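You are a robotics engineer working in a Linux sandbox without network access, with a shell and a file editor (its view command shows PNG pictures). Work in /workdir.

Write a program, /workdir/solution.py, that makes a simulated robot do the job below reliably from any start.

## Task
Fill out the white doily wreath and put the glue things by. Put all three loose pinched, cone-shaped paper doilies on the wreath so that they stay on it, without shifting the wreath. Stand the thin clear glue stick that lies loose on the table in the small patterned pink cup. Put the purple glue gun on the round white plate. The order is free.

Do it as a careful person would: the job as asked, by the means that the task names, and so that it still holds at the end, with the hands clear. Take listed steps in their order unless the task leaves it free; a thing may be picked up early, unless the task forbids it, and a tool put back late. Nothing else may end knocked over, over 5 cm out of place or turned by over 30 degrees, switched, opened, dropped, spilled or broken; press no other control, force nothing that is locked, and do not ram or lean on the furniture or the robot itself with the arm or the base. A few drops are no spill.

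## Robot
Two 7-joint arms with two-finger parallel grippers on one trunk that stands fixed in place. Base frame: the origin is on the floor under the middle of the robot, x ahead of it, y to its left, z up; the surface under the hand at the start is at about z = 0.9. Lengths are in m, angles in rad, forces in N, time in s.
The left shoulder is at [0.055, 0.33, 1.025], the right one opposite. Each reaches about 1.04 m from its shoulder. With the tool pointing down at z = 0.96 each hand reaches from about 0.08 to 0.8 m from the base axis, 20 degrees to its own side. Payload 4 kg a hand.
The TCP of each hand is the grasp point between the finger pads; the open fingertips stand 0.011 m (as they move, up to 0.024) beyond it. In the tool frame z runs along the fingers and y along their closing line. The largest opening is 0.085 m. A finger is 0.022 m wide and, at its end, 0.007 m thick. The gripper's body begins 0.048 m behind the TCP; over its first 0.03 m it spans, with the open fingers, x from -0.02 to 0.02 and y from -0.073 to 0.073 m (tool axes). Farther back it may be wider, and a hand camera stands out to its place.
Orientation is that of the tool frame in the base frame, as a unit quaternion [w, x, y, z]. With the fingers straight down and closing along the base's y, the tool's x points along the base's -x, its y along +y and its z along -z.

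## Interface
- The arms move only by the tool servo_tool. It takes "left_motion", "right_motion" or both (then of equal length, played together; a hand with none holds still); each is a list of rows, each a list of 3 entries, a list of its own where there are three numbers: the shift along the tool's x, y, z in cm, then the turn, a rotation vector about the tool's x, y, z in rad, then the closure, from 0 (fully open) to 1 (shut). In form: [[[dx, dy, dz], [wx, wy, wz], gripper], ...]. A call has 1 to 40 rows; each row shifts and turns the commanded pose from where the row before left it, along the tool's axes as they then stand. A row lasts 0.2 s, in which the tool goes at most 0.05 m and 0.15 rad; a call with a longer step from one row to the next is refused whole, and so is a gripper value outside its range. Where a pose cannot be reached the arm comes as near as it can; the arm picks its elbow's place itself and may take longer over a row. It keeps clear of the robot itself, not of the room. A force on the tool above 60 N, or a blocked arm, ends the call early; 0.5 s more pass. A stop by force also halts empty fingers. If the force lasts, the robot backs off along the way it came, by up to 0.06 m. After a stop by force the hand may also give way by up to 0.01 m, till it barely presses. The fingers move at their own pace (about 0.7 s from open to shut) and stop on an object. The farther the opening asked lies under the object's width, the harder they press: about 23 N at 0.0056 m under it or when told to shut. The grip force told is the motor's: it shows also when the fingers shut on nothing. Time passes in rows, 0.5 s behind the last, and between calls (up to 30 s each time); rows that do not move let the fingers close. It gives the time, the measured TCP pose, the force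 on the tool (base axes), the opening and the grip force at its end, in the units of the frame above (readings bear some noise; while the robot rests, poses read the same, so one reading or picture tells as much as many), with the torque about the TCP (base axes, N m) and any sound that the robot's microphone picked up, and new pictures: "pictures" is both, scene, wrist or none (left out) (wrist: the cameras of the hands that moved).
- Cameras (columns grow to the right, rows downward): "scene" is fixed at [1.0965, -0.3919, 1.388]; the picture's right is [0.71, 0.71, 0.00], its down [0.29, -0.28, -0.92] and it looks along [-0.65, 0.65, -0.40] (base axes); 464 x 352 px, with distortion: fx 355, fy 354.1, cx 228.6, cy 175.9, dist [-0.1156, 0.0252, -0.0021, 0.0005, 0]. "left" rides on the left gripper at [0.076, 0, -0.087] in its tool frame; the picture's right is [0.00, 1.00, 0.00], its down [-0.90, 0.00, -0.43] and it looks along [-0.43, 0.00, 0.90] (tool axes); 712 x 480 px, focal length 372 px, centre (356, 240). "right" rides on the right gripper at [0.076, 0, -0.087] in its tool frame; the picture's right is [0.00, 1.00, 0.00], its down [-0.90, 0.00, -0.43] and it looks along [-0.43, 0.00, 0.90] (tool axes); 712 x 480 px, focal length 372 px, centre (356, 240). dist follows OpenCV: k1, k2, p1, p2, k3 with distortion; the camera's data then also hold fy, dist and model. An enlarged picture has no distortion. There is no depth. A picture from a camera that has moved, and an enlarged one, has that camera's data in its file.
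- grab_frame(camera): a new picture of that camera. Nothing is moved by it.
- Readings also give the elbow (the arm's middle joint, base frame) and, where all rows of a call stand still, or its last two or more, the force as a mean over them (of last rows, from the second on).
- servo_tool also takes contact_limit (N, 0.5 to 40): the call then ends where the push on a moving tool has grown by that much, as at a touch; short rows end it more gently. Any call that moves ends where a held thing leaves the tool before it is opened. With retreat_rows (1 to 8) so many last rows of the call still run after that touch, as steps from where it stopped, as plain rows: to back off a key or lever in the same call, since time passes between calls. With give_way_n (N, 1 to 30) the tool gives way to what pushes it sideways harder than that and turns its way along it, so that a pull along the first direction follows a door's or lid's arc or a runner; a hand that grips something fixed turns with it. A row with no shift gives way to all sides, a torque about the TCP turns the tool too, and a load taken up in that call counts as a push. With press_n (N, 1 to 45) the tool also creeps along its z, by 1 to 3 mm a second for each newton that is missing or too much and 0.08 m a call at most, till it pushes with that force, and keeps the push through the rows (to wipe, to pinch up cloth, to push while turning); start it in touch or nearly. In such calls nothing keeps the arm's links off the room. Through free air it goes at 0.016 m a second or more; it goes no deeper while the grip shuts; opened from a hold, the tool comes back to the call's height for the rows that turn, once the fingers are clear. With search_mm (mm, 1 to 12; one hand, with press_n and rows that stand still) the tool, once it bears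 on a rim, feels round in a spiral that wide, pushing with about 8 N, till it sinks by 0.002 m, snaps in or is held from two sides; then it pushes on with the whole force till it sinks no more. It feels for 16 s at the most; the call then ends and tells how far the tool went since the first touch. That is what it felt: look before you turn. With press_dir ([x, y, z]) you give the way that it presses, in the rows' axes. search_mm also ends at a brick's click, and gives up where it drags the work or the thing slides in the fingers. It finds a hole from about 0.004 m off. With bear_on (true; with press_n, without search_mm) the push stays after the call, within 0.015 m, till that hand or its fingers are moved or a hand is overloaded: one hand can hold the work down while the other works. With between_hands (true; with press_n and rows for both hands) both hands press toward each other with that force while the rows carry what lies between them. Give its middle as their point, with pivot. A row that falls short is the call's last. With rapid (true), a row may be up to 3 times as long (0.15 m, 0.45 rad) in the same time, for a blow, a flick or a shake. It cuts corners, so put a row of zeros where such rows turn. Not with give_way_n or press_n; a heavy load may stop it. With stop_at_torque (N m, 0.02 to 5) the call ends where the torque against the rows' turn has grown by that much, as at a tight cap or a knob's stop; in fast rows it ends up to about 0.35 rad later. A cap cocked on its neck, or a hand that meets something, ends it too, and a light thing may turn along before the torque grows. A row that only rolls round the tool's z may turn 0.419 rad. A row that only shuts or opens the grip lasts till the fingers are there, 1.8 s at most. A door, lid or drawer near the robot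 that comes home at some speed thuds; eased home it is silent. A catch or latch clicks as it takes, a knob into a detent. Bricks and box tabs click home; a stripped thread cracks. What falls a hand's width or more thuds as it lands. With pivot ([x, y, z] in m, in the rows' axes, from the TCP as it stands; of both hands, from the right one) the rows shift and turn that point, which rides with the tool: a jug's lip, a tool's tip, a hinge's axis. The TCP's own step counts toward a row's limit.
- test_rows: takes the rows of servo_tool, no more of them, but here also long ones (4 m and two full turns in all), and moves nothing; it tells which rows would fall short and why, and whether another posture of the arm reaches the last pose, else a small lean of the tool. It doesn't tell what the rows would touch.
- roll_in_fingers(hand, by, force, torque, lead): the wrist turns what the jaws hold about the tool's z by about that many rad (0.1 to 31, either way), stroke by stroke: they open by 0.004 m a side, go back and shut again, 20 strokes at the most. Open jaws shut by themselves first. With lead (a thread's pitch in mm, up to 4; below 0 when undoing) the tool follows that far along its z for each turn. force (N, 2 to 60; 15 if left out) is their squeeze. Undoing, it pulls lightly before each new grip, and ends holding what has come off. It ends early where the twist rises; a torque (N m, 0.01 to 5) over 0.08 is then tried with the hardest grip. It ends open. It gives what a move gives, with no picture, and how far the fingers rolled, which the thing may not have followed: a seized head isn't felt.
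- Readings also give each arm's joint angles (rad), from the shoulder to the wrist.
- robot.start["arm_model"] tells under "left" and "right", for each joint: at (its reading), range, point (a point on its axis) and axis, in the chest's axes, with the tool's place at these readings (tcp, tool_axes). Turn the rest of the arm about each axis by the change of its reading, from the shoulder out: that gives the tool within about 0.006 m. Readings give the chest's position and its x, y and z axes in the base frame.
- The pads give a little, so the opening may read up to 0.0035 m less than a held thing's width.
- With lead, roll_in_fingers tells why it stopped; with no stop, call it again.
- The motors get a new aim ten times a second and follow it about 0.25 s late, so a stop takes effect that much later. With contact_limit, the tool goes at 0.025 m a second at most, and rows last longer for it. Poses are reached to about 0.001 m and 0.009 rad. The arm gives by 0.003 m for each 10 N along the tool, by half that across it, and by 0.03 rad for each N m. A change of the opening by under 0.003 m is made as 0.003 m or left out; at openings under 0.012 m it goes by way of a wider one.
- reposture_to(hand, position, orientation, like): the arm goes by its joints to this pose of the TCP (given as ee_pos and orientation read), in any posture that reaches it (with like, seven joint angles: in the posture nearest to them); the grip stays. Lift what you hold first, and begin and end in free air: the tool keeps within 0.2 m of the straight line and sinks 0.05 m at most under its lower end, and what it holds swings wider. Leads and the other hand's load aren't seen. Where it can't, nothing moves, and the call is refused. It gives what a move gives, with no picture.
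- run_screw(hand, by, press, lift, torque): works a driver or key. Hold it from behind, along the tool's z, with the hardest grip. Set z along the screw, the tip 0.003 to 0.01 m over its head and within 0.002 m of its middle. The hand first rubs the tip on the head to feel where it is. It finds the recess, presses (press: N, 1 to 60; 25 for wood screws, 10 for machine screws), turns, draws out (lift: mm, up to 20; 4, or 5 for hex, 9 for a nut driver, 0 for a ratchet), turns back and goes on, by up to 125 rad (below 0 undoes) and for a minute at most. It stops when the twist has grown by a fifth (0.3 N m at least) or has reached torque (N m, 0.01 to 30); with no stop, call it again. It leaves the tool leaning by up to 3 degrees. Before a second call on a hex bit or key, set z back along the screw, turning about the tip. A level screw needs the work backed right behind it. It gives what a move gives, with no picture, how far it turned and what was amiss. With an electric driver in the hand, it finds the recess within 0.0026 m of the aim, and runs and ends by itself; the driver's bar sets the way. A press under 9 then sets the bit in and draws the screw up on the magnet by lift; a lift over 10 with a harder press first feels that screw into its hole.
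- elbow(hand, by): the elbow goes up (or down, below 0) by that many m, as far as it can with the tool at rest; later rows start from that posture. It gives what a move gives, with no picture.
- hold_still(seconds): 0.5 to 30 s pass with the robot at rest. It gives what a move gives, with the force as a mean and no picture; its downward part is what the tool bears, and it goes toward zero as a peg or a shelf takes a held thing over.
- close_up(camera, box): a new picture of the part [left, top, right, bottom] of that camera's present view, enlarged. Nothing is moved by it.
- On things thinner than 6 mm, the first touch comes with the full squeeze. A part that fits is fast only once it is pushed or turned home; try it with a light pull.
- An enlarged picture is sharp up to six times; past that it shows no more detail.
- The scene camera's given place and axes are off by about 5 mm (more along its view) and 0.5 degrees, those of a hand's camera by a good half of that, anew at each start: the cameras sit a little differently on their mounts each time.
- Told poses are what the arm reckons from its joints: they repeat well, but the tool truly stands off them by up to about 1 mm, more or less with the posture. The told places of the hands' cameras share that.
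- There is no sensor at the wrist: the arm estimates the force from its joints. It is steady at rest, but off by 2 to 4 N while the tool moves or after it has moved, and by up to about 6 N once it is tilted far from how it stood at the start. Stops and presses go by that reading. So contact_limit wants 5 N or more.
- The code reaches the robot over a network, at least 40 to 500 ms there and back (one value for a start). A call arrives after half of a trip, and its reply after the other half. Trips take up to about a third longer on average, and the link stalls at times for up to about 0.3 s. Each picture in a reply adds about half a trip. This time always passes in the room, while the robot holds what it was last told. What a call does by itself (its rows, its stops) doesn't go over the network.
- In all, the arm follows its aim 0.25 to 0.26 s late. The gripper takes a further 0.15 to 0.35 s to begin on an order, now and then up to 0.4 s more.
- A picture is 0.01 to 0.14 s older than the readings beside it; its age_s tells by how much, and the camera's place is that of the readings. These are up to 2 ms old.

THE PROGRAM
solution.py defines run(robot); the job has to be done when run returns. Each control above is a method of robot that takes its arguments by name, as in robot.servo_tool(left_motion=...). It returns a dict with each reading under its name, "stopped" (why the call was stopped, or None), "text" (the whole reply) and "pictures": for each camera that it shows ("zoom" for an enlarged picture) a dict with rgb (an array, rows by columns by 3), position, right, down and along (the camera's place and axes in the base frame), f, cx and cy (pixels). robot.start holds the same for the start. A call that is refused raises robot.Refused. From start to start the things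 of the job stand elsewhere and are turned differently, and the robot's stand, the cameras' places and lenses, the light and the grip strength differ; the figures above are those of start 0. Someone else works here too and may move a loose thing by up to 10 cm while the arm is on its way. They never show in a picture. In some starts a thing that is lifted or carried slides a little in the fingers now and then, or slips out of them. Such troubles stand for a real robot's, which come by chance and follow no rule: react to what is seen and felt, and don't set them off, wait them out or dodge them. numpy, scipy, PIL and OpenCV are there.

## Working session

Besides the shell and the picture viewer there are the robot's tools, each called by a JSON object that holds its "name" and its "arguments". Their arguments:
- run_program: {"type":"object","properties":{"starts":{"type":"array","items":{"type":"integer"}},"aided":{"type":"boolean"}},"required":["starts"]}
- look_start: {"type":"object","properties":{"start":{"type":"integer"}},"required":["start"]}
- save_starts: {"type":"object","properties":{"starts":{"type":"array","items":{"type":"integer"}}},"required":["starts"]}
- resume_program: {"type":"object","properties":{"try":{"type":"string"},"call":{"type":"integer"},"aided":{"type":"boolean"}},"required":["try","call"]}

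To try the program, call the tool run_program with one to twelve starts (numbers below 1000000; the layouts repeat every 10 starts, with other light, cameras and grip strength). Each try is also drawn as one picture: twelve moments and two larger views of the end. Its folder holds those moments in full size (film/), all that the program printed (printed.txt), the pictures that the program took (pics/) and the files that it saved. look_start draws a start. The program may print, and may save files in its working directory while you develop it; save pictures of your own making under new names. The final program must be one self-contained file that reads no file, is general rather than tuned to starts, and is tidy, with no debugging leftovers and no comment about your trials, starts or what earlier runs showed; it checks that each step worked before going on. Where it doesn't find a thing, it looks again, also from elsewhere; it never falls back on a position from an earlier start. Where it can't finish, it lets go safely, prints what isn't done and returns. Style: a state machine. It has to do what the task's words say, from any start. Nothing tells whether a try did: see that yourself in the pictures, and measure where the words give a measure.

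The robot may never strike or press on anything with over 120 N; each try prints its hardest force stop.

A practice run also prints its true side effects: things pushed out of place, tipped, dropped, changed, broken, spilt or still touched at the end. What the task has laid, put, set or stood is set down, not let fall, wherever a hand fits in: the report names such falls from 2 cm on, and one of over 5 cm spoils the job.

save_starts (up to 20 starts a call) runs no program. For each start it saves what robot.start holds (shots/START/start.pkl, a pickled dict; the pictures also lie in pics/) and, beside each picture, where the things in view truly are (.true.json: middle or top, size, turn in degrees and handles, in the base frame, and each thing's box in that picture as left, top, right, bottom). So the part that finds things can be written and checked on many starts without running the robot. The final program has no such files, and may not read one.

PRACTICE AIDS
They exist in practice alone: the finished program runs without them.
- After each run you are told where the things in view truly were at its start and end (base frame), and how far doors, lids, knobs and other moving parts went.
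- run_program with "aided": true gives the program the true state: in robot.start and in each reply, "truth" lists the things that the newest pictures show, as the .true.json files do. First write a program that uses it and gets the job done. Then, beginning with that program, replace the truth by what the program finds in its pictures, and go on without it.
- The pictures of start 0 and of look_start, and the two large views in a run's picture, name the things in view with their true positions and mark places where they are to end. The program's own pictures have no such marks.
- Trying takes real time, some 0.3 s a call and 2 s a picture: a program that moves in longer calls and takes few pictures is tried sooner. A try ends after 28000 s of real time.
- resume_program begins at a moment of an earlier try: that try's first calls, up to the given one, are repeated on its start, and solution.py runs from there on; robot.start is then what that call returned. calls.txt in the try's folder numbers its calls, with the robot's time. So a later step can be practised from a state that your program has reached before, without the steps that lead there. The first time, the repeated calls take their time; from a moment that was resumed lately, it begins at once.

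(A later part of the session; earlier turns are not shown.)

```bash
cd /workdir && wc -l src/*.py && cat src/a_core.py src/b_vision.py
```

```text
  340 src/a_core.py
  217 src/b_vision.py
  197 src/c_find.py
  318 src/d_plan.py
  357 src/e_job.py
 1429 total
"""Doilies onto the wreath, the loose glue stick into the cup, the glue gun onto the plate.

The left hand does the work and scans the table by stereo with its own camera; the right hand
stands aside and lends its camera when the stick goes into the cup.  Metres, radians, base frame.
"""
from collections import Counter
from functools import lru_cache
from itertools import combinations, product
from types import SimpleNamespace

import cv2
import numpy as np
from scipy import ndimage
from scipy.spatial import cKDTree

UP = np.array([0.0, 0.0, 1.0])

# The hand, in its tool frame.
MAX_OPENING = 0.085
FINGERTIP = 0.024
HALF_PAD = 0.011
WRIST = 0.31
CAMERA = np.array([0.076, 0.0, -0.087])
CAMERA_AXIS = np.array([-0.43, 0.0, 0.903])
SIGHT = np.array([-0.27, 0.0, 0.963])  # through the middle of what the fingers leave in view

# The things of the job; heights count from the table.
TABLE = 0.9
RING_RADIUS, RING_HEIGHT, WREATH_RADIUS = 0.117, 0.09, 0.215
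RING_SHAPE = RING_RADIUS - 0.012, RING_RADIUS + 0.012, RING_HEIGHT
PLATE_RADIUS, PLATE_HEIGHT, PLATE_FLOOR = 0.099, 0.02, 0.006
CUP_RADIUS, CUP_HEIGHT, CUP_FLOOR = 0.023, 0.07, 0.004
STICK_LENGTH, STICK_RADIUS = 0.102, 0.0035
DOILIES = 3

# How they are handled.
SLANT = np.radians(45)  # lean of the fingers against the stick
PAD_CORNER = np.array([-HALF_PAD, 0.0, FINGERTIP])
STICK_BUTT = 0.015  # length of stick behind the pad's corner
STICK_OPENING = 0.03
OVER_CUP = (CUP_HEIGHT + 0.024) * UP
BITE = 0.033  # depth of paper between the pads
STANDOFF = 0.055
LAYING_RADIUS, SPACING = 0.15, 0.115
WORK_AREA = np.array([[0.125, -0.22], [0.95, 0.65]])  # clear of the robot's stand and of the parked hand
DEBUG = False


class Setback(Exception):
    """A step did not work out; the state machine looks again and retries."""


class Missing(Setback):
    """A search of the whole table did not turn a thing up."""


# ---------------------------------------------------------------- geometry

def unit(v):
    return np.asarray(v, float) / np.linalg.norm(v)


def heading(angle):
    return np.array([np.cos(angle), np.sin(angle), 0.0])


def bearing(v):
    return float(np.arctan2(v[1], v[0]))


def at_height(p, z):
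    return np.array([p[0], p[1], z])


def apart(a, b):
    """Horizontal distance."""
    return np.linalg.norm(np.asarray(a)[..., :2] - np.asarray(b)[..., :2], axis=-1)


def in_work_area(points):
    return ((points[..., :2] > WORK_AREA[0]) & (points[..., :2] < WORK_AREA[1])).all(-1)


def circle(radius, count=36):
    return radius * np.array([heading(2 * np.pi * k / count) for k in range(count)])


def rotation(vector):
    return cv2.Rodrigues(np.asarray(vector, float))[0]


def rotation_vector(R):
    return cv2.Rodrigues(R)[0].ravel()


def from_quaternion(q):
    w, x, y, z = unit(q)
    return np.array([[1 - 2 * (y * y + z * z), 2 * (x * y - z * w), 2 * (x * z + y * w)],
                     [2 * (x * y + z * w), 1 - 2 * (x * x + z * z), 2 * (y * z - x * w)],
                     [2 * (x * z - y * w), 2 * (y * z + x * w), 1 - 2 * (x * x + y * y)]])


def to_quaternion(R):
    v = rotation_vector(R)
    angle = np.linalg.norm(v)
    return [float(np.cos(angle / 2))] + (v * np.sinc(angle / (2 * np.pi)) / 2).tolist()


def tool_frame(closing, fingers):
    z = unit(fingers)
    y = unit(closing - z * (closing @ z))
    return np.column_stack([np.cross(y, z), y, z])


def leaning_frame(camera_side, lean):
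    """Fingers down, camera toward the bearing camera_side, fingers leant that way by lean."""
    h = heading(camera_side)
    return tool_frame(np.cross(-UP, h), np.sin(lean) * h - np.cos(lean) * UP)


def between(poses, step, turn):
    """The poses, with more put in so that no step is longer or turns farther than that."""
    way = [poses[0]]
    for (p0, R0), (p1, R1) in zip(poses, poses[1:]):
        spin = rotation_vector(R0.T @ R1)
        n = max(1, int(np.ceil(max(np.linalg.norm(p1 - p0) / step, np.linalg.norm(spin) / turn) - 0.01)))
        way += [(p0 + (p1 - p0) * k / n, R0 @ rotation(spin * k / n)) for k in range(1, n + 1)]
    return way


def upper_hull(values):
    hull = np.array(values)
    for a, b in combinations(range(len(hull)), 2):
        hull[a:b + 1] = np.maximum(hull[a:b + 1], np.linspace(values[a], values[b], b - a + 1))
    return hull


def thin_out(points, cell, least=1):
    """The mean point of each cubic cell that holds at least so many points."""
    if len(points) == 0:
        return points
    keys = np.floor(points / cell).astype(np.int64) @ [1 << 40, 1 << 20, 1]
    _, index, count = np.unique(keys, return_inverse=True, return_counts=True)
    sums = np.column_stack([np.bincount(index, points[:, k]) for k in range(3)])
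    return (sums / count[:, None])[count >= least]


def fingertip_reach(opening):
    """How far the fingertips stand beyond the TCP; they swing forward as they shut."""
    return FINGERTIP - 0.0571 + np.sqrt(0.0571 ** 2 - (opening / 2 - 0.005) ** 2)


def hand_boxes(opening):
    """Boxes (low corner, high corner) that enclose the hand: fingers first, then the rest."""
    half, tip = opening / 2, fingertip_reach(opening)
    span = 0.058 + 0.18 * opening
    side = [([-HALF_PAD, half, tip - 0.02], [HALF_PAD, half + 0.008, tip]),
            ([-HALF_PAD, half, tip - 0.04], [HALF_PAD, half + 0.015, tip - 0.02]),
            ([-0.018, max(half - 0.012, 0.0), -0.048], [0.018, half + 0.034, tip - 0.04])]
    mirror = [([lo[0], -hi[1], lo[2]], [hi[0], -lo[1], hi[2]]) for lo, hi in side]
    rest = [([-0.02, -span, -0.08], [0.02, span, -0.048]),
            ([-0.04, -span, -0.12], [0.04, span, -0.08]),
            ([-0.046, -0.046, -WRIST], [0.046, 0.046, -0.12]),
            ([0.04, -0.03, -0.125], [0.098, 0.03, -0.075])]
    return np.array(side + mirror + rest)


@lru_cache
def hand_points(opening):
    """Points that fill the hand, about 12 mm apart."""
    grids = []
    for lo, hi in hand_boxes(opening):
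        axes = [np.linspace(a, b, int(np.ceil((b - a) / 0.012)) + 1) for a, b in zip(lo, hi)]
        grids.append(np.stack(np.meshgrid(*axes), -1).reshape(-1, 3))
    return np.vstack(grids)


# ---------------------------------------------------------------- arms

class Kinematics:
    """Joint model of one arm, solved for its elbow-up posture."""

    def __init__(self, start, hand):
        model = start["arm_model"][hand]
        origin, axes = np.array(start["chest position"]), np.array(start["chest axes"])
        self.zero, self.range = np.array(model["at"]), np.array(model["range"])
        self.points = np.array(model["point"]) @ axes + origin
        self.axes = np.array([unit(a) for a in model["axis"]]) @ axes
        self.tcp = np.array(model["tcp"]) @ axes + origin
        self.frame = (np.array(model["tool_axes"]) @ axes).T
        self.shoulder = self.points[1]

    def forward(self, q):
        R, t, axes, points = np.eye(3), np.zeros(3), [], []
        for axis, point, angle in zip(self.axes, self.points, q - self.zero):
            axes.append(R @ axis)
            points.append(R @ point + t)
            R = R @ rotation(axis * angle)
            t = points[-1] - R @ point
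        return R @ self.tcp + t, R @ self.frame, np.array(axes), np.array(points)

    def solve(self, p, R):
        """Joint angles for a pose, and their least distance from a joint's end (<0: no reach)."""
        wrist = p - WRIST * R[:, 2] - self.shoulder
        q = np.array([bearing(wrist) * self.axes[0, 2], 0.3, 0, 1.3, 0, 1.5, 0])
        _, R0, axes, _ = self.forward(q)
        roll = R0.T @ R[:, 0]
        q[6] = bearing(roll) * np.sign(axes[6] @ R0[:, 2])
        if not 0.235 < np.linalg.norm(wrist) < 0.725:
            return q, -1.0
        for _ in range(30):
            p1, R1, axes, points = self.forward(q)
            error = np.r_[p - p1, rotation_vector(R @ R1.T)]
            if np.abs(error).max() < 5e-4:
                return q, float(min((q - self.range[:, 0]).min(), (self.range[:, 1] - q).min()))
            J = np.vstack([np.cross(axes, p1 - points).T, axes.T])
            J[:, 2] = 0
            step = J.T @ np.linalg.solve(J @ J.T + 3e-4 * np.eye(6), error)
            q = np.clip(q + step * min(1, 0.5 / np.abs(step).max()), *self.range.T)
        return q, -1.0

    def ease(self, *poses):
        """How far all these poses stay from the joints' ends and the trunk, as an angle."""
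        least = 0.5
        for p, R in poses:
            for point in (p - WRIST * R[:, 2], p + R @ CAMERA):
                if apart(point, [-0.05, 0.0]) < 0.16:
                    return -1.0
            q, margin = self.solve(p, R)
            least = min(least, margin, abs(q[5]) - 0.15)
            if least < 0:
                break
        return least


class Arm:
    """One arm, moved by poses of its TCP.  Both arms share the newest reply in `link`."""

    def __init__(self, link, hand):
        self.link, self.hand = link, hand
        self.model = Kinematics(link.robot.start, hand)
        self.closure = 0.0

    def read(self, name):
        return self.link.reply[f"{self.hand}_{name}"]

    @property
    def position(self):
        return np.array(self.read("ee_pos"))

    @property
    def frame(self):
        return from_quaternion(self.read("orientation"))

    @property
    def pose(self):
        return self.position, self.frame

    @property
    def width(self):
        return self.read("grip_width")

    @property
    def stopped(self):
        return self.link.reply.get("stopped")

    def play(self, rows, picture=False, **options):
        for first in range(0, len(rows), 40):
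            if picture and first + 40 >= len(rows):
                options["pictures"] = "wrist"
            self.link.reply = self.link.robot.servo_tool(
                **{f"{self.hand}_motion": rows[first:first + 40]}, **options)
            if self.stopped:
                break

    def move(self, *poses, step=0.04, turn=0.13, picture=False, **options):
        """Go through the poses along straight lines; tell whether the last one was reached."""
        way = between([self.pose, *poses], step, turn)
        rows = [[(100 * R0.T @ (p1 - p0)).tolist(), rotation_vector(R0.T @ R1).tolist(), self.closure]
                for (p0, R0), (p1, R1) in zip(way, way[1:])]
        if picture:
            rows.append([[0, 0, 0], [0, 0, 0], self.closure])
        self.play(rows, picture, **options)
        return self.is_at(*poses[-1])

    def is_at(self, p, R):
        return (np.linalg.norm(self.position - p) < 0.006
                and np.linalg.norm(rotation_vector(self.frame.T @ R)) < 0.04)

    def swing(self, end):
        """Poses on the straight line to end, turned the way round that the joints allow."""
        start = self.pose
        (qa, ok_a), (qb, ok_b) = self.model.solve(*start), self.model.solve(*end)
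        if min(ok_a, ok_b) < 0:
            return [end]
        n = int(np.abs(qb - qa).max() / 0.5) + 1
        return [(start[0] + (end[0] - start[0]) * k / n, self.model.forward(qa + (qb - qa) * k / n)[1])
                for k in range(1, n)] + [end]

    def reposture(self, p, R):
        """Go to a pose in free air by the joints, into the elbow-up posture."""
        try:
            self.link.reply = self.link.robot.reposture_to(
                hand=self.hand, position=p.tolist(), orientation=to_quaternion(R),
                like=self.model.solve(p, R)[0].tolist())
        except self.link.robot.Refused:
            return False
        return self.is_at(p, R)

    def set_opening(self, opening):
        """The opening that the fingers take during the next move."""
        self.closure = float(np.clip(1 - opening / MAX_OPENING, 0, 1))

    def grip(self, opening, picture=False):
        self.set_opening(opening)
        self.play([[[0, 0, 0], [0, 0, 0], self.closure]], picture)

    def picture(self):
        """What the hand's camera sees now."""
        pictures = self.link.reply.get("pictures") or {}
        if self.hand not in pictures:
            pictures = self.link.robot.grab_frame(camera=self.hand)["pictures"]
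        return Picture(pictures[self.hand], self.position, self.frame, self.width)

    def viewpoint(self, target, distance):
        """The easiest pose from which the camera looks down on target."""
        best = None
        for shorter in (0.0, 0.04, 0.08, 0.12):
            for lean in np.radians([15, 25, 5, 35, 45, -5, 55]):
                for veer in (0.0, 0.6, -0.6):
                    R = leaning_frame(bearing(target - self.model.shoulder) + veer, lean)
                    p = target - R @ (SIGHT * max(distance - shorter, 0.28) + CAMERA)
                    ease = self.model.ease(*[(p + aside, R) for aside in circle(0.04, 4)])
                    if ease > 0.22:
                        return p, R
                    if best is None or ease > best[0]:
                        best = ease, p, R
        if best[0] < 0:
            raise Setback("no view of that place is in reach")
        return best[1:]


# ---------------------------------------------------------------- pictures

def disc(radius):
    return cv2.getStructuringElement(cv2.MORPH_ELLIPSE, (2 * int(radius) + 1,) * 2)


def grown(mask, radius):
    return cv2.dilate(mask.astype(np.uint8), disc(radius)) > 0


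def shrunk(mask, radius):
    return ~grown(~mask, radius)


def detail(grey, fine=0.8, coarse=3.0):
    return cv2.GaussianBlur(grey, (0, 0), fine) - cv2.GaussianBlur(grey, (0, 0), coarse)


class Picture:
    """A hand camera's picture with its geometry and its pixels sorted by colour."""

    def __init__(self, data, tcp, frame, opening):
        self.rgb = np.ascontiguousarray(data["rgb"][..., :3])
        self.position = np.array(data["position"], float)
        u, _, v = np.linalg.svd(np.array([data["right"], data["down"], data["along"]], float))
        self.R = u @ v
        self.K = np.array([[data["f"], 0, data["cx"] - 0.5], [0, data["f"], data["cy"] - 0.5], [0, 0, 1]])
        self.size = self.rgb.shape[1::-1]
        self.valid = ~self.own_fingers(tcp, frame, opening)
        self.grey = cv2.cvtColor(self.rgb, cv2.COLOR_RGB2GRAY).astype(np.float32)
        self.sort_colours()

    def own_fingers(self, tcp, frame, opening):
        mask = np.zeros(self.rgb.shape[:2], np.uint8)
        for lo, hi in hand_boxes(opening)[:6]:
            corners = np.stack(np.meshgrid(*zip(lo, hi)), -1).reshape(-1, 3)
            outline = self.project(corners @ frame.T + tcp).astype(np.int32)
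            cv2.fillConvexPoly(mask, cv2.convexHull(outline), 1)
        return grown(mask, 14)

    def sort_colours(self):
        """paleness runs from 0 on the wood to 1 on white; the wood nearby sets its scale."""
        r, g, b = cv2.split(cv2.GaussianBlur(self.rgb.astype(np.float32), (0, 0), 0.9))
        yellow = (g - b) / (g + 8)
        red = (r - g) / (r + 8)
        seen = self.valid & (g > 70)
        high = np.percentile(yellow[seen], 90) if seen.any() else 0.4
        wood = (seen & (yellow > max(0.5 * high, 0.17))).astype(np.float32)
        smooth = lambda a: cv2.blur(cv2.blur(a, (61, 61)), (61, 61))
        level = (smooth(yellow * wood) + 0.01 * max(high, 0.3)) / (smooth(wood) + 0.01)
        self.paleness = np.clip((level - yellow) / (0.8 * level), 0, 1)
        self.purple = self.valid & (b - g > 0.16 * b + 6) & (r - g > 0.1 * r + 4)
        self.pink = self.valid & ~self.purple & (red > 0.17) & (red > 1.2 * yellow) & (r > 90)
        self.wood = self.valid & (self.paleness < 0.5)
        self.thing = self.valid & ~self.wood
        self.pale = self.thing & ~self.purple & ~self.pink
        self.top = self.wood & (g > 0.55 * np.percentile(g[self.wood], 80)) if self.wood.any() else self.wood
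        self.lit = self.purple | self.thing & (g > 0.36 * np.median(g[self.top] if self.top.any() else g))
        self.blue = b

    def project(self, points):
        q = (np.asarray(points) - self.position) @ self.R.T @ self.K.T
        return q[..., :2] / np.maximum(q[..., 2:], 1e-3)

    def lift(self, u, v, z):
        """The points at height z that the pixels (u, v) show."""
        rays = np.stack([u, v, np.ones_like(u)], -1) @ np.linalg.inv(self.K).T @ self.R
        return self.position + rays * ((z - self.position[2]) / np.minimum(rays[..., 2], -1e-3))[..., None]

    def sample(self, layer, points):
        """The values of a layer where the points show; 0 outside the picture."""
        u, v = np.moveaxis(np.round(self.project(points)).astype(int), -1, 0)
        inside = (u >= 0) & (u < self.size[0]) & (v >= 0) & (v < self.size[1])
        return layer[v * inside, u * inside] * inside

    def share(self, mask, points):
        """Which part of the points in view shows on the mask; None if hardly any are in view."""
        seen = self.sample(self.valid, points).sum()
        return self.sample(mask, points).sum() / seen if seen > 0.1 * len(points) else None

    def still_shows(self, mask, points, tolerance):
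        """Whether nearly all of the points that are in view lie on the mask or close by it."""
        reach = tolerance * self.K[0, 0] / np.linalg.norm(points.mean(0) - self.position)
        gap = cv2.distanceTransform((~mask).astype(np.uint8), cv2.DIST_L2, 3)
        share = self.share(self.valid & (gap < reach), points)
        if DEBUG: print('   still', share)
        return share is None or share > 0.82

    def homography(self, origin, across, down):
        """From the coordinates of a plane to pixels."""
        return self.K @ self.R @ np.column_stack([across, down, origin - self.position])

    def grey_as_seen_by(self, other, z):
        """This picture as it would look from the other's place, were all things at height z."""
        level = lambda p: p.homography(z * UP, [1, 0, 0], [0, 1, 0])
        return cv2.warpPerspective(self.grey, level(self) @ np.linalg.inv(level(other)), other.size,
                                   flags=cv2.INTER_LINEAR | cv2.WARP_INVERSE_MAP)

    def align_with(self, other):
        """Take out small errors of the camera's pose, so that the wood's grain matches in both."""
        a, b = (np.clip(128 + 8 * detail(grey), 0, 255).astype(np.uint8)
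                for grey in (other.grey, self.grey_as_seen_by(other, TABLE)))
        marks = cv2.goodFeaturesToTrack(a, 150, 0.02, 12, mask=shrunk(other.top, 12).astype(np.uint8), blockSize=9)
        if marks is not None:
            found, ok, _ = cv2.calcOpticalFlowPyrLK(a, b, marks, None, winSize=(21, 21), maxLevel=1)
            drift = (found - marks)[ok.ravel() > 0, 0]
            drift = drift[np.abs(drift).max(1) < 3]
            if len(drift) > 15:
                self.K[:2, 2] += np.median(drift, 0)


class Chart:
    """A square patch of a plane on which pictures are laid out to scale."""

    def __init__(self, centre, half, cell, across=(1, 0, 0), down=(0, 1, 0)):
        self.n, self.cell = 2 * int(half / cell) + 1, cell
        self.across, self.down = np.multiply(across, cell), np.multiply(down, cell)
        self.origin = centre - (self.n // 2) * (self.across + self.down)

    @classmethod
    def level(cls, picture, height, cell, near=None, half=0.14):
        """A level chart round a place, or else over all that the picture shows."""
        if near is None:
            near = picture.lift(picture.K[0, 2], picture.K[1, 2], np.float64(height))
            half = min(np.linalg.norm(near - picture.position), 0.5)
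        return cls(at_height(near, height), half, cell)

    def turned(self, angle):
        """The same level patch with its rows running along the bearing angle."""
        middle = self.n // 2
        return Chart(self.points(middle, middle), (middle + 0.5) * self.cell, self.cell,
                     heading(angle), heading(angle + np.pi / 2))

    def lay(self, picture, layer):
        H = picture.homography(self.origin, self.across, self.down)
        return cv2.warpPerspective(layer.astype(np.float32), H, (self.n, self.n),
                                   flags=cv2.INTER_LINEAR | cv2.WARP_INVERSE_MAP)

    def points(self, rows, columns):
        return self.origin + np.multiply.outer(columns, self.across) + np.multiply.outer(rows, self.down)

    def rings(self, picture, layer, *radii, in_view=0.4):
        """Round each cell, the means of a layer between pairs of radii; NaN where too little is seen."""
        seen = self.lay(picture, picture.valid)
        values = self.lay(picture, layer * picture.valid)
        for inner, outer in radii:
            k = int(outer / self.cell) + 1
            r = np.hypot(*np.mgrid[-k:k + 1, -k:k + 1]) * self.cell
            kernel = ((r >= inner) & (r <= outer)).astype(np.float32)
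            share, total = (cv2.filter2D(a, -1, kernel / kernel.sum(), borderType=cv2.BORDER_CONSTANT)
                            for a in (seen, values))
            yield total / np.where(share > in_view, share, np.nan)

    def peak(self, score):
        score = np.nan_to_num(score, nan=-1.0)
        row, column = np.unravel_index(np.argmax(score), score.shape)
        return self.points(row, column), float(score[row, column])


def heights_by_stereo(reference, others):
    """The height of what each pixel shows, by a sweep of level planes, and where that is surely a thing's."""
    above = reference.position[2] - TABLE
    baseline = max(np.linalg.norm(o.position - reference.position) for o in others)
    step = 0.7 / (reference.K[0, 0] * baseline)
    nearness = np.arange(1 / (above + 0.08), 1 / max(above - 0.2, 0.6 * above - 0.02, 0.1), step)
    box = lambda a: cv2.blur(a, (7, 7))
    a = reference.grey - 128
    mean_a = box(a)
    spread_a = box(a * a) - mean_a ** 2 + 3
    best, before, top, after, last = np.zeros((5,) + a.shape, np.float32)
    for k, z in enumerate(reference.position[2] - 1 / nearness):
        total = 0
        for other in others:
            b = other.grey_as_seen_by(reference, z) - 128
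            mean_b = box(b)
            match = (box(a * b) - mean_a * mean_b) / np.sqrt(spread_a * (box(b * b) - mean_b ** 2 + 3))
            total = total + np.maximum(match, 0.1)
        score = cv2.blur(total / len(others), (3, 3))
        np.copyto(after, score, where=best == k - 1)
        better = score > top
        for layer, value in ((best, k), (before, last), (top, score)):
            np.copyto(layer, value, where=better)
        last = score
    shift = np.clip(0.5 * (after - before) / np.maximum(2 * top - before - after, 1e-4), -0.5, 0.5)
    z = reference.position[2] - 1 / (nearness[0] + step * (best + shift))
    sure = reference.valid & (best > 0) & (best < len(nearness) - 1) & (top > 0.66)
    points = reference.lift(*np.indices(z.shape)[::-1], z)
    for picture in (reference, *others):
        sure &= picture.sample(picture.lit & shrunk(picture.valid, 3), points)
    levels = np.where(sure, 2 * best, -8).astype(np.int16)
    cv2.filterSpeckles(levels, -8, 60, 3)
    return z, levels > 0


class Scan:
    """Pictures from a small circle of places, and the points of all that is not wood in them."""

    def __init__(self, pictures):
        self.pictures = pictures
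        self.references = pictures[:-1:2]
        for before, picture in zip(pictures, pictures[1:]):
            picture.align_with(before)
        parts = []
        for k, picture in zip(range(0, len(pictures), 2), self.references):
            z, sure = heights_by_stereo(picture, [pictures[k - 1], pictures[k + 1]])
            v, u = np.nonzero(sure & shrunk(picture.thing, 1) & (z > TABLE - 0.006))
            inside = shrunk(picture.pale, 3).astype(np.float32)
            grain = cv2.blur(np.abs(detail(picture.grey, 0.6, 1.6)) * inside, (9, 9)) / (picture.grey + 20)
            parts.append((picture.lift(u, v, z[v, u]), picture.pale[v, u], picture.purple[v, u], grain[v, u]))
        parts = [np.concatenate(part) for part in zip(*parts)]
        real = in_work_area(parts[0]) & self.not_seen_through(parts[0])
        self.points, self.pale, self.purple, self.grain = (part[real] for part in parts)

    def not_seen_through(self, points):
        return ~np.any([picture.sample(shrunk(picture.wood, 2), points) for picture in self.pictures], 0)
```

```bash
cd /workdir && cat src/c_find.py
```

```text
# ---------------------------------------------------------------- finding things

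def find_ring(picture, near):
    """The middle of the wreath's foam ring, which is brighter than the paper on either side."""
    chart = Chart.level(picture, TABLE + RING_HEIGHT - 0.01, 0.003, near, 0.28)
    ring, inside, outside = chart.rings(
        picture, picture.grey, (RING_RADIUS - 0.011, RING_RADIUS + 0.011),
        (RING_RADIUS - 0.028, RING_RADIUS - 0.016), (RING_RADIUS + 0.016, RING_RADIUS + 0.028), in_view=0.3)
    centre, contrast = chart.peak(1 - np.maximum(inside, outside) / ring)
    if DEBUG: print('ring', centre, contrast)
    return at_height(centre, TABLE) if contrast > 0.07 else None


def find_wreath(scan):
    """A broad, high heap of paper with a ring on it."""
    picture = scan.references[0]
    paper = np.zeros(picture.grey.shape, bool)
    u, v = picture.project(scan.points[scan.pale & (scan.points[:, 2] > TABLE + 0.035)]).astype(int).T
    paper[v.clip(0, picture.size[1] - 1), u.clip(0, picture.size[0] - 1)] = True
    chart = Chart.level(picture, TABLE + 0.07, 0.006)
    heap, = chart.rings(picture, grown(paper, 4), (0.06, 0.19), in_view=0.45)
    near, covered = chart.peak(heap)
    if DEBUG: print('heap', near, covered)
    centre = find_ring(picture, near) if covered > 0.42 else None
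    return None if centre is None else SimpleNamespace(centre=centre)


def find_plate(picture, near=None):
    """A disc of the plate's size with no wood in it and wood round it."""
    chart = Chart.level(picture, TABLE + PLATE_HEIGHT, 0.003, near, 0.25)
    middle, rim, around = chart.rings(
        picture, picture.thing, (0, PLATE_RADIUS - 0.01), (PLATE_RADIUS - 0.009, PLATE_RADIUS - 0.001),
        (PLATE_RADIUS + 0.001, PLATE_RADIUS + 0.009), in_view=0.3)
    centre, score = chart.peak(np.minimum(middle, rim) - around)
    if DEBUG: print('plate', centre, score)
    return SimpleNamespace(centre=at_height(centre, TABLE)) if score > 0.62 else None


def find_cup(picture, near=None):
    """A thin white rim at the cup's height with pink under it, if its wall shows."""
    chart = Chart.level(picture, TABLE + CUP_HEIGHT - 0.001, 0.0012, near, 0.16)
    rim, inside, outside = chart.rings(
        picture, picture.blue, (CUP_RADIUS - 0.003, CUP_RADIUS), (CUP_RADIUS - 0.009, CUP_RADIUS - 0.005),
        (CUP_RADIUS + 0.0015, CUP_RADIUS + 0.005), in_view=0.7)
    centre, contrast = chart.peak((rim - np.maximum(inside, outside)) / (rim + 40))
    aside = at_height(picture.position - centre, 0)
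    wall = np.array([centre - depth * UP + (CUP_RADIUS - 0.002) * heading(bearing(aside) + angle)
                     for depth in np.linspace(0.015, 0.045, 8) for angle in np.linspace(-0.8, 0.8, 9)])
    from_above = np.linalg.norm(aside) < 0.4 * (picture.position[2] - centre[2])
    if DEBUG: print('cup', centre, contrast, from_above, picture.share(picture.pink, wall))
    if contrast > 0.22 and (from_above or (picture.share(picture.pink, wall) or 0) > 0.15):
        return SimpleNamespace(centre=at_height(centre, TABLE))
    return None


def holds_stick(picture, cup):
    """Whether a bright bar crosses the cup's dark inside, seen from above."""
    chart = Chart(cup + CUP_HEIGHT * UP, 0.03, 0.0005)
    grey = cv2.GaussianBlur(chart.lay(picture, picture.grey), (0, 0), 1.5)
    radius = apart(chart.points(*np.indices(grey.shape)), cup)
    bar = cv2.morphologyEx(grey, cv2.MORPH_TOPHAT, disc(0.006 / chart.cell))
    rim = np.median(grey[np.abs(radius - CUP_RADIUS + 0.002) < 0.001])
    if DEBUG: print('   bar in cup', np.percentile(bar[radius < 0.014], 94) / rim)
    return np.percentile(bar[radius < 0.014], 94) > 0.16 * rim


def best_bar(picture, layer, chart, angles):
    """Score, middle and bearing of what is most like a lone bright bar of the stick's size."""
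    cells = lambda size: int(round(size / chart.cell))
    pair = lambda a, by, axis: (np.roll(a, cells(by), axis), np.roll(a, -cells(by), axis))
    found = []
    for angle in angles:
        turned = chart.turned(angle)
        laid = turned.lay(picture, layer)
        mean = lambda length, width: cv2.blur(laid, (cells(length) | 1, cells(width) | 1))
        halves = pair(mean(STICK_LENGTH / 2, 0.005), STICK_LENGTH / 4, 1)
        flanks = pair(mean(STICK_LENGTH, 0.003), 0.008, 0)
        caps = pair(mean(0.008, 0.009), STICK_LENGTH / 2 + 0.007, 1)
        centre, score = turned.peak(0.5 * np.minimum(*halves) + 0.25 * sum(halves) - 0.3 * np.maximum(*flanks)
                                    - 0.2 * sum(flanks) - 0.15 * sum(caps))
        found.append((score, centre, angle))
    return max(found, key=lambda bar: bar[0])


def find_stick(picture, near=None):
    """A pale bar of the stick's length and width on the wood; unlike the cord, it has a free end."""
    layer = np.where(picture.valid, picture.paleness - 0.4, 0)
    chart = Chart.level(picture, TABLE + STICK_RADIUS, 0.002, near, 0.18)
    for _ in range(3):
        _, centre, angle = best_bar(picture, layer, chart, np.arange(0, np.pi, 0.06))
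        score, centre, angle = best_bar(picture, layer, Chart(centre, 0.075, 0.0005), angle + np.linspace(-0.06, 0.06, 13))
        along, across = heading(angle), heading(angle + np.pi / 2)
        patch = lambda s, t: centre + np.multiply.outer(s, along)[:, None] + np.multiply.outer(t, across)
        profile = np.median(picture.sample(picture.paleness, patch(
            np.linspace(-0.042, 0.042, 43), np.linspace(-0.008, 0.008, 33))), 0)
        width = 0.0005 * (profile > (profile.max() + profile.min()) / 2).sum()
        free_ends = [picture.sample(picture.wood, patch(
            end * np.linspace(0.056, 0.066, 6), np.linspace(-0.012, 0.012, 13))).all() for end in (-1, 1)]
        if DEBUG: print('stick', centre, np.degrees(angle), score, width, profile.max(), free_ends)
        if score < 0.3:
            break
        if 0.0052 < width < 0.0092 and any(free_ends):
            return SimpleNamespace(centre=at_height(centre, TABLE), along=along)
        outline = picture.project(patch(np.array([-0.05, 0.05]), np.array([-0.01, 0.01])).reshape(-1, 3))
        cv2.fillConvexPoly(layer, cv2.convexHull(outline.astype(np.int32)), 0)
    return None


def find_held_stick(picture, tcp, frame, grip):
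    """A point on the held stick and its direction, in the tool frame, from a side view."""
    colours = cv2.split(cv2.GaussianBlur(picture.rgb.astype(np.float32), (0, 0), 1.0))
    stations = np.linspace(0.024, 0.072, 25)[:, None]
    offsets = np.arange(-17, 18)[:, None, None] * 0.001
    best = (0, None, None)
    for angle in np.radians(np.arange(-10, 101)):
        along = np.array([np.sin(angle), 0, np.cos(angle)])
        across = np.cross([0, 1, 0], along)
        points = tcp + (grip + stations * along + offsets * across) @ frame.T
        strip = ndimage.uniform_filter1d(np.dstack([picture.sample(c, points) for c in colours]), 3, 0)
        middle, left, right = strip[6:-6], strip[:-12], strip[12:]
        agree = ((middle - left) * (middle - right)).sum(2)
        agree *= np.where((2 * middle - left - right)[..., 2] > 0, 1, 0.25)
        ridge = (np.maximum(agree, 0) ** 0.25).mean(1)
        k = np.argmax(ridge)
        if ridge[k] > best[0]:
            best = ridge[k], grip + offsets[k + 6, 0] * across, along
    if DEBUG: print('held', best, np.degrees(np.arctan2(best[2][0], best[2][2])))
    return best[1:] if best[0] > 5 else None


def find_gun(scan):
    """The largest purple patch, with the height of its top."""
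    picture = scan.references[0]
    labels, count = ndimage.label(grown(picture.purple, 3))
    if count == 0:
        return None
    patch = labels == 1 + np.argmax(np.bincount(labels.ravel())[1:])
    points = thin_out(scan.points[picture.sample(patch, scan.points) & scan.purple], 0.002)
    if len(points) < 20:
        return None
    top = np.percentile(points[:, 2], 90)
    v, u = np.nonzero(patch & picture.purple)
    outline = thin_out(picture.lift(u, v, np.full(len(u), (TABLE + top) / 2)), 0.003)
    if DEBUG: print('gun', outline.mean(0), top, len(outline), len(points))
    if len(outline) < 90:
        return None
    return SimpleNamespace(centre=at_height(outline.mean(0), TABLE), outline=outline, points=points, top=top,
                           pictures=scan.pictures)


def apex_of(points):
    """The point through which the tangent planes of a cone's surface pass."""
    near = points[cKDTree(points).query(points, 25)[1]]
    near -= near.mean(1, keepdims=True)
    spread, axes = np.linalg.eigh(near.transpose(0, 2, 1) @ near / 25)
    normals, mean = axes[:, :, 0], points.mean(0)
    weights = flat = 1 / (1 + spread[:, 0] / 0.0006 ** 2)
    for _ in range(8):
        weighted = normals.T * weights
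        apex = mean + np.linalg.solve(weighted @ normals + 0.002 * weights.sum() * np.eye(3),
                                      weighted @ ((points - mean) * normals).sum(1))
        weights = flat / (1 + (((points - apex) * normals).sum(1) / 0.004) ** 2)
    return apex


def find_doilies(scan, explained):
    """Lumps of lacy paper of a doily's size on the table; the weight of each lies toward its apex."""
    loose = scan.pale & ~explained & (scan.points[:, 2] > TABLE - 0.002) & (scan.points[:, 2] < TABLE + 0.12)
    points, grain = scan.points[loose], scan.grain[loose]
    if len(points) == 0:
        return []
    cells = ((points[:, :2] - points[:, :2].min(0)) / 0.003).astype(int)
    counts = np.zeros(cells.max(0) + 1, int)
    np.add.at(counts, tuple(cells.T), 1)
    labels, count = ndimage.label(grown(counts > 2, 1), np.ones((3, 3)))
    label, doilies = labels[tuple(cells.T)], []
    for k in np.nonzero(np.bincount(label, minlength=count + 1)[1:] > 300)[0] + 1:
        lump = thin_out(points[label == k], 0.003, 2)
        if len(lump) < 80:
            continue
        outline = cv2.convexHull(lump[:, :2].astype(np.float32))
        narrow, wide = sorted(cv2.minAreaRect(outline)[1])
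        foot, top = np.percentile(lump[:, 2], [3, 98]) - TABLE
        if not (narrow > 0.022 and 0.04 < wide < 0.21 and foot < 0.04 and 0.025 < top < 0.11):
            continue
        moments = cv2.moments(outline)
        centre = np.array([moments["m10"] / moments["m00"], moments["m01"] / moments["m00"], TABLE])
        picture, lace = scan.references[0], grain[label == k].mean()
        around = picture.share(picture.top, centre + circle(0.7 * wide)) or 0
        if DEBUG: print('lump', centre, len(lump), 'size %.3f %.3f top %.3f lace %.4f around %.2f' % (narrow, wide, np.percentile(lump[:, 2], 98), lace, around))
        if lace > 0.0135 and around > 0.2:
            toward = at_height(apex_of(lump) - centre, 0)
            centre += toward * min(0.42, 0.022 / np.linalg.norm(toward))
            doilies.append(SimpleNamespace(centre=centre, points=lump))
    return doilies
```

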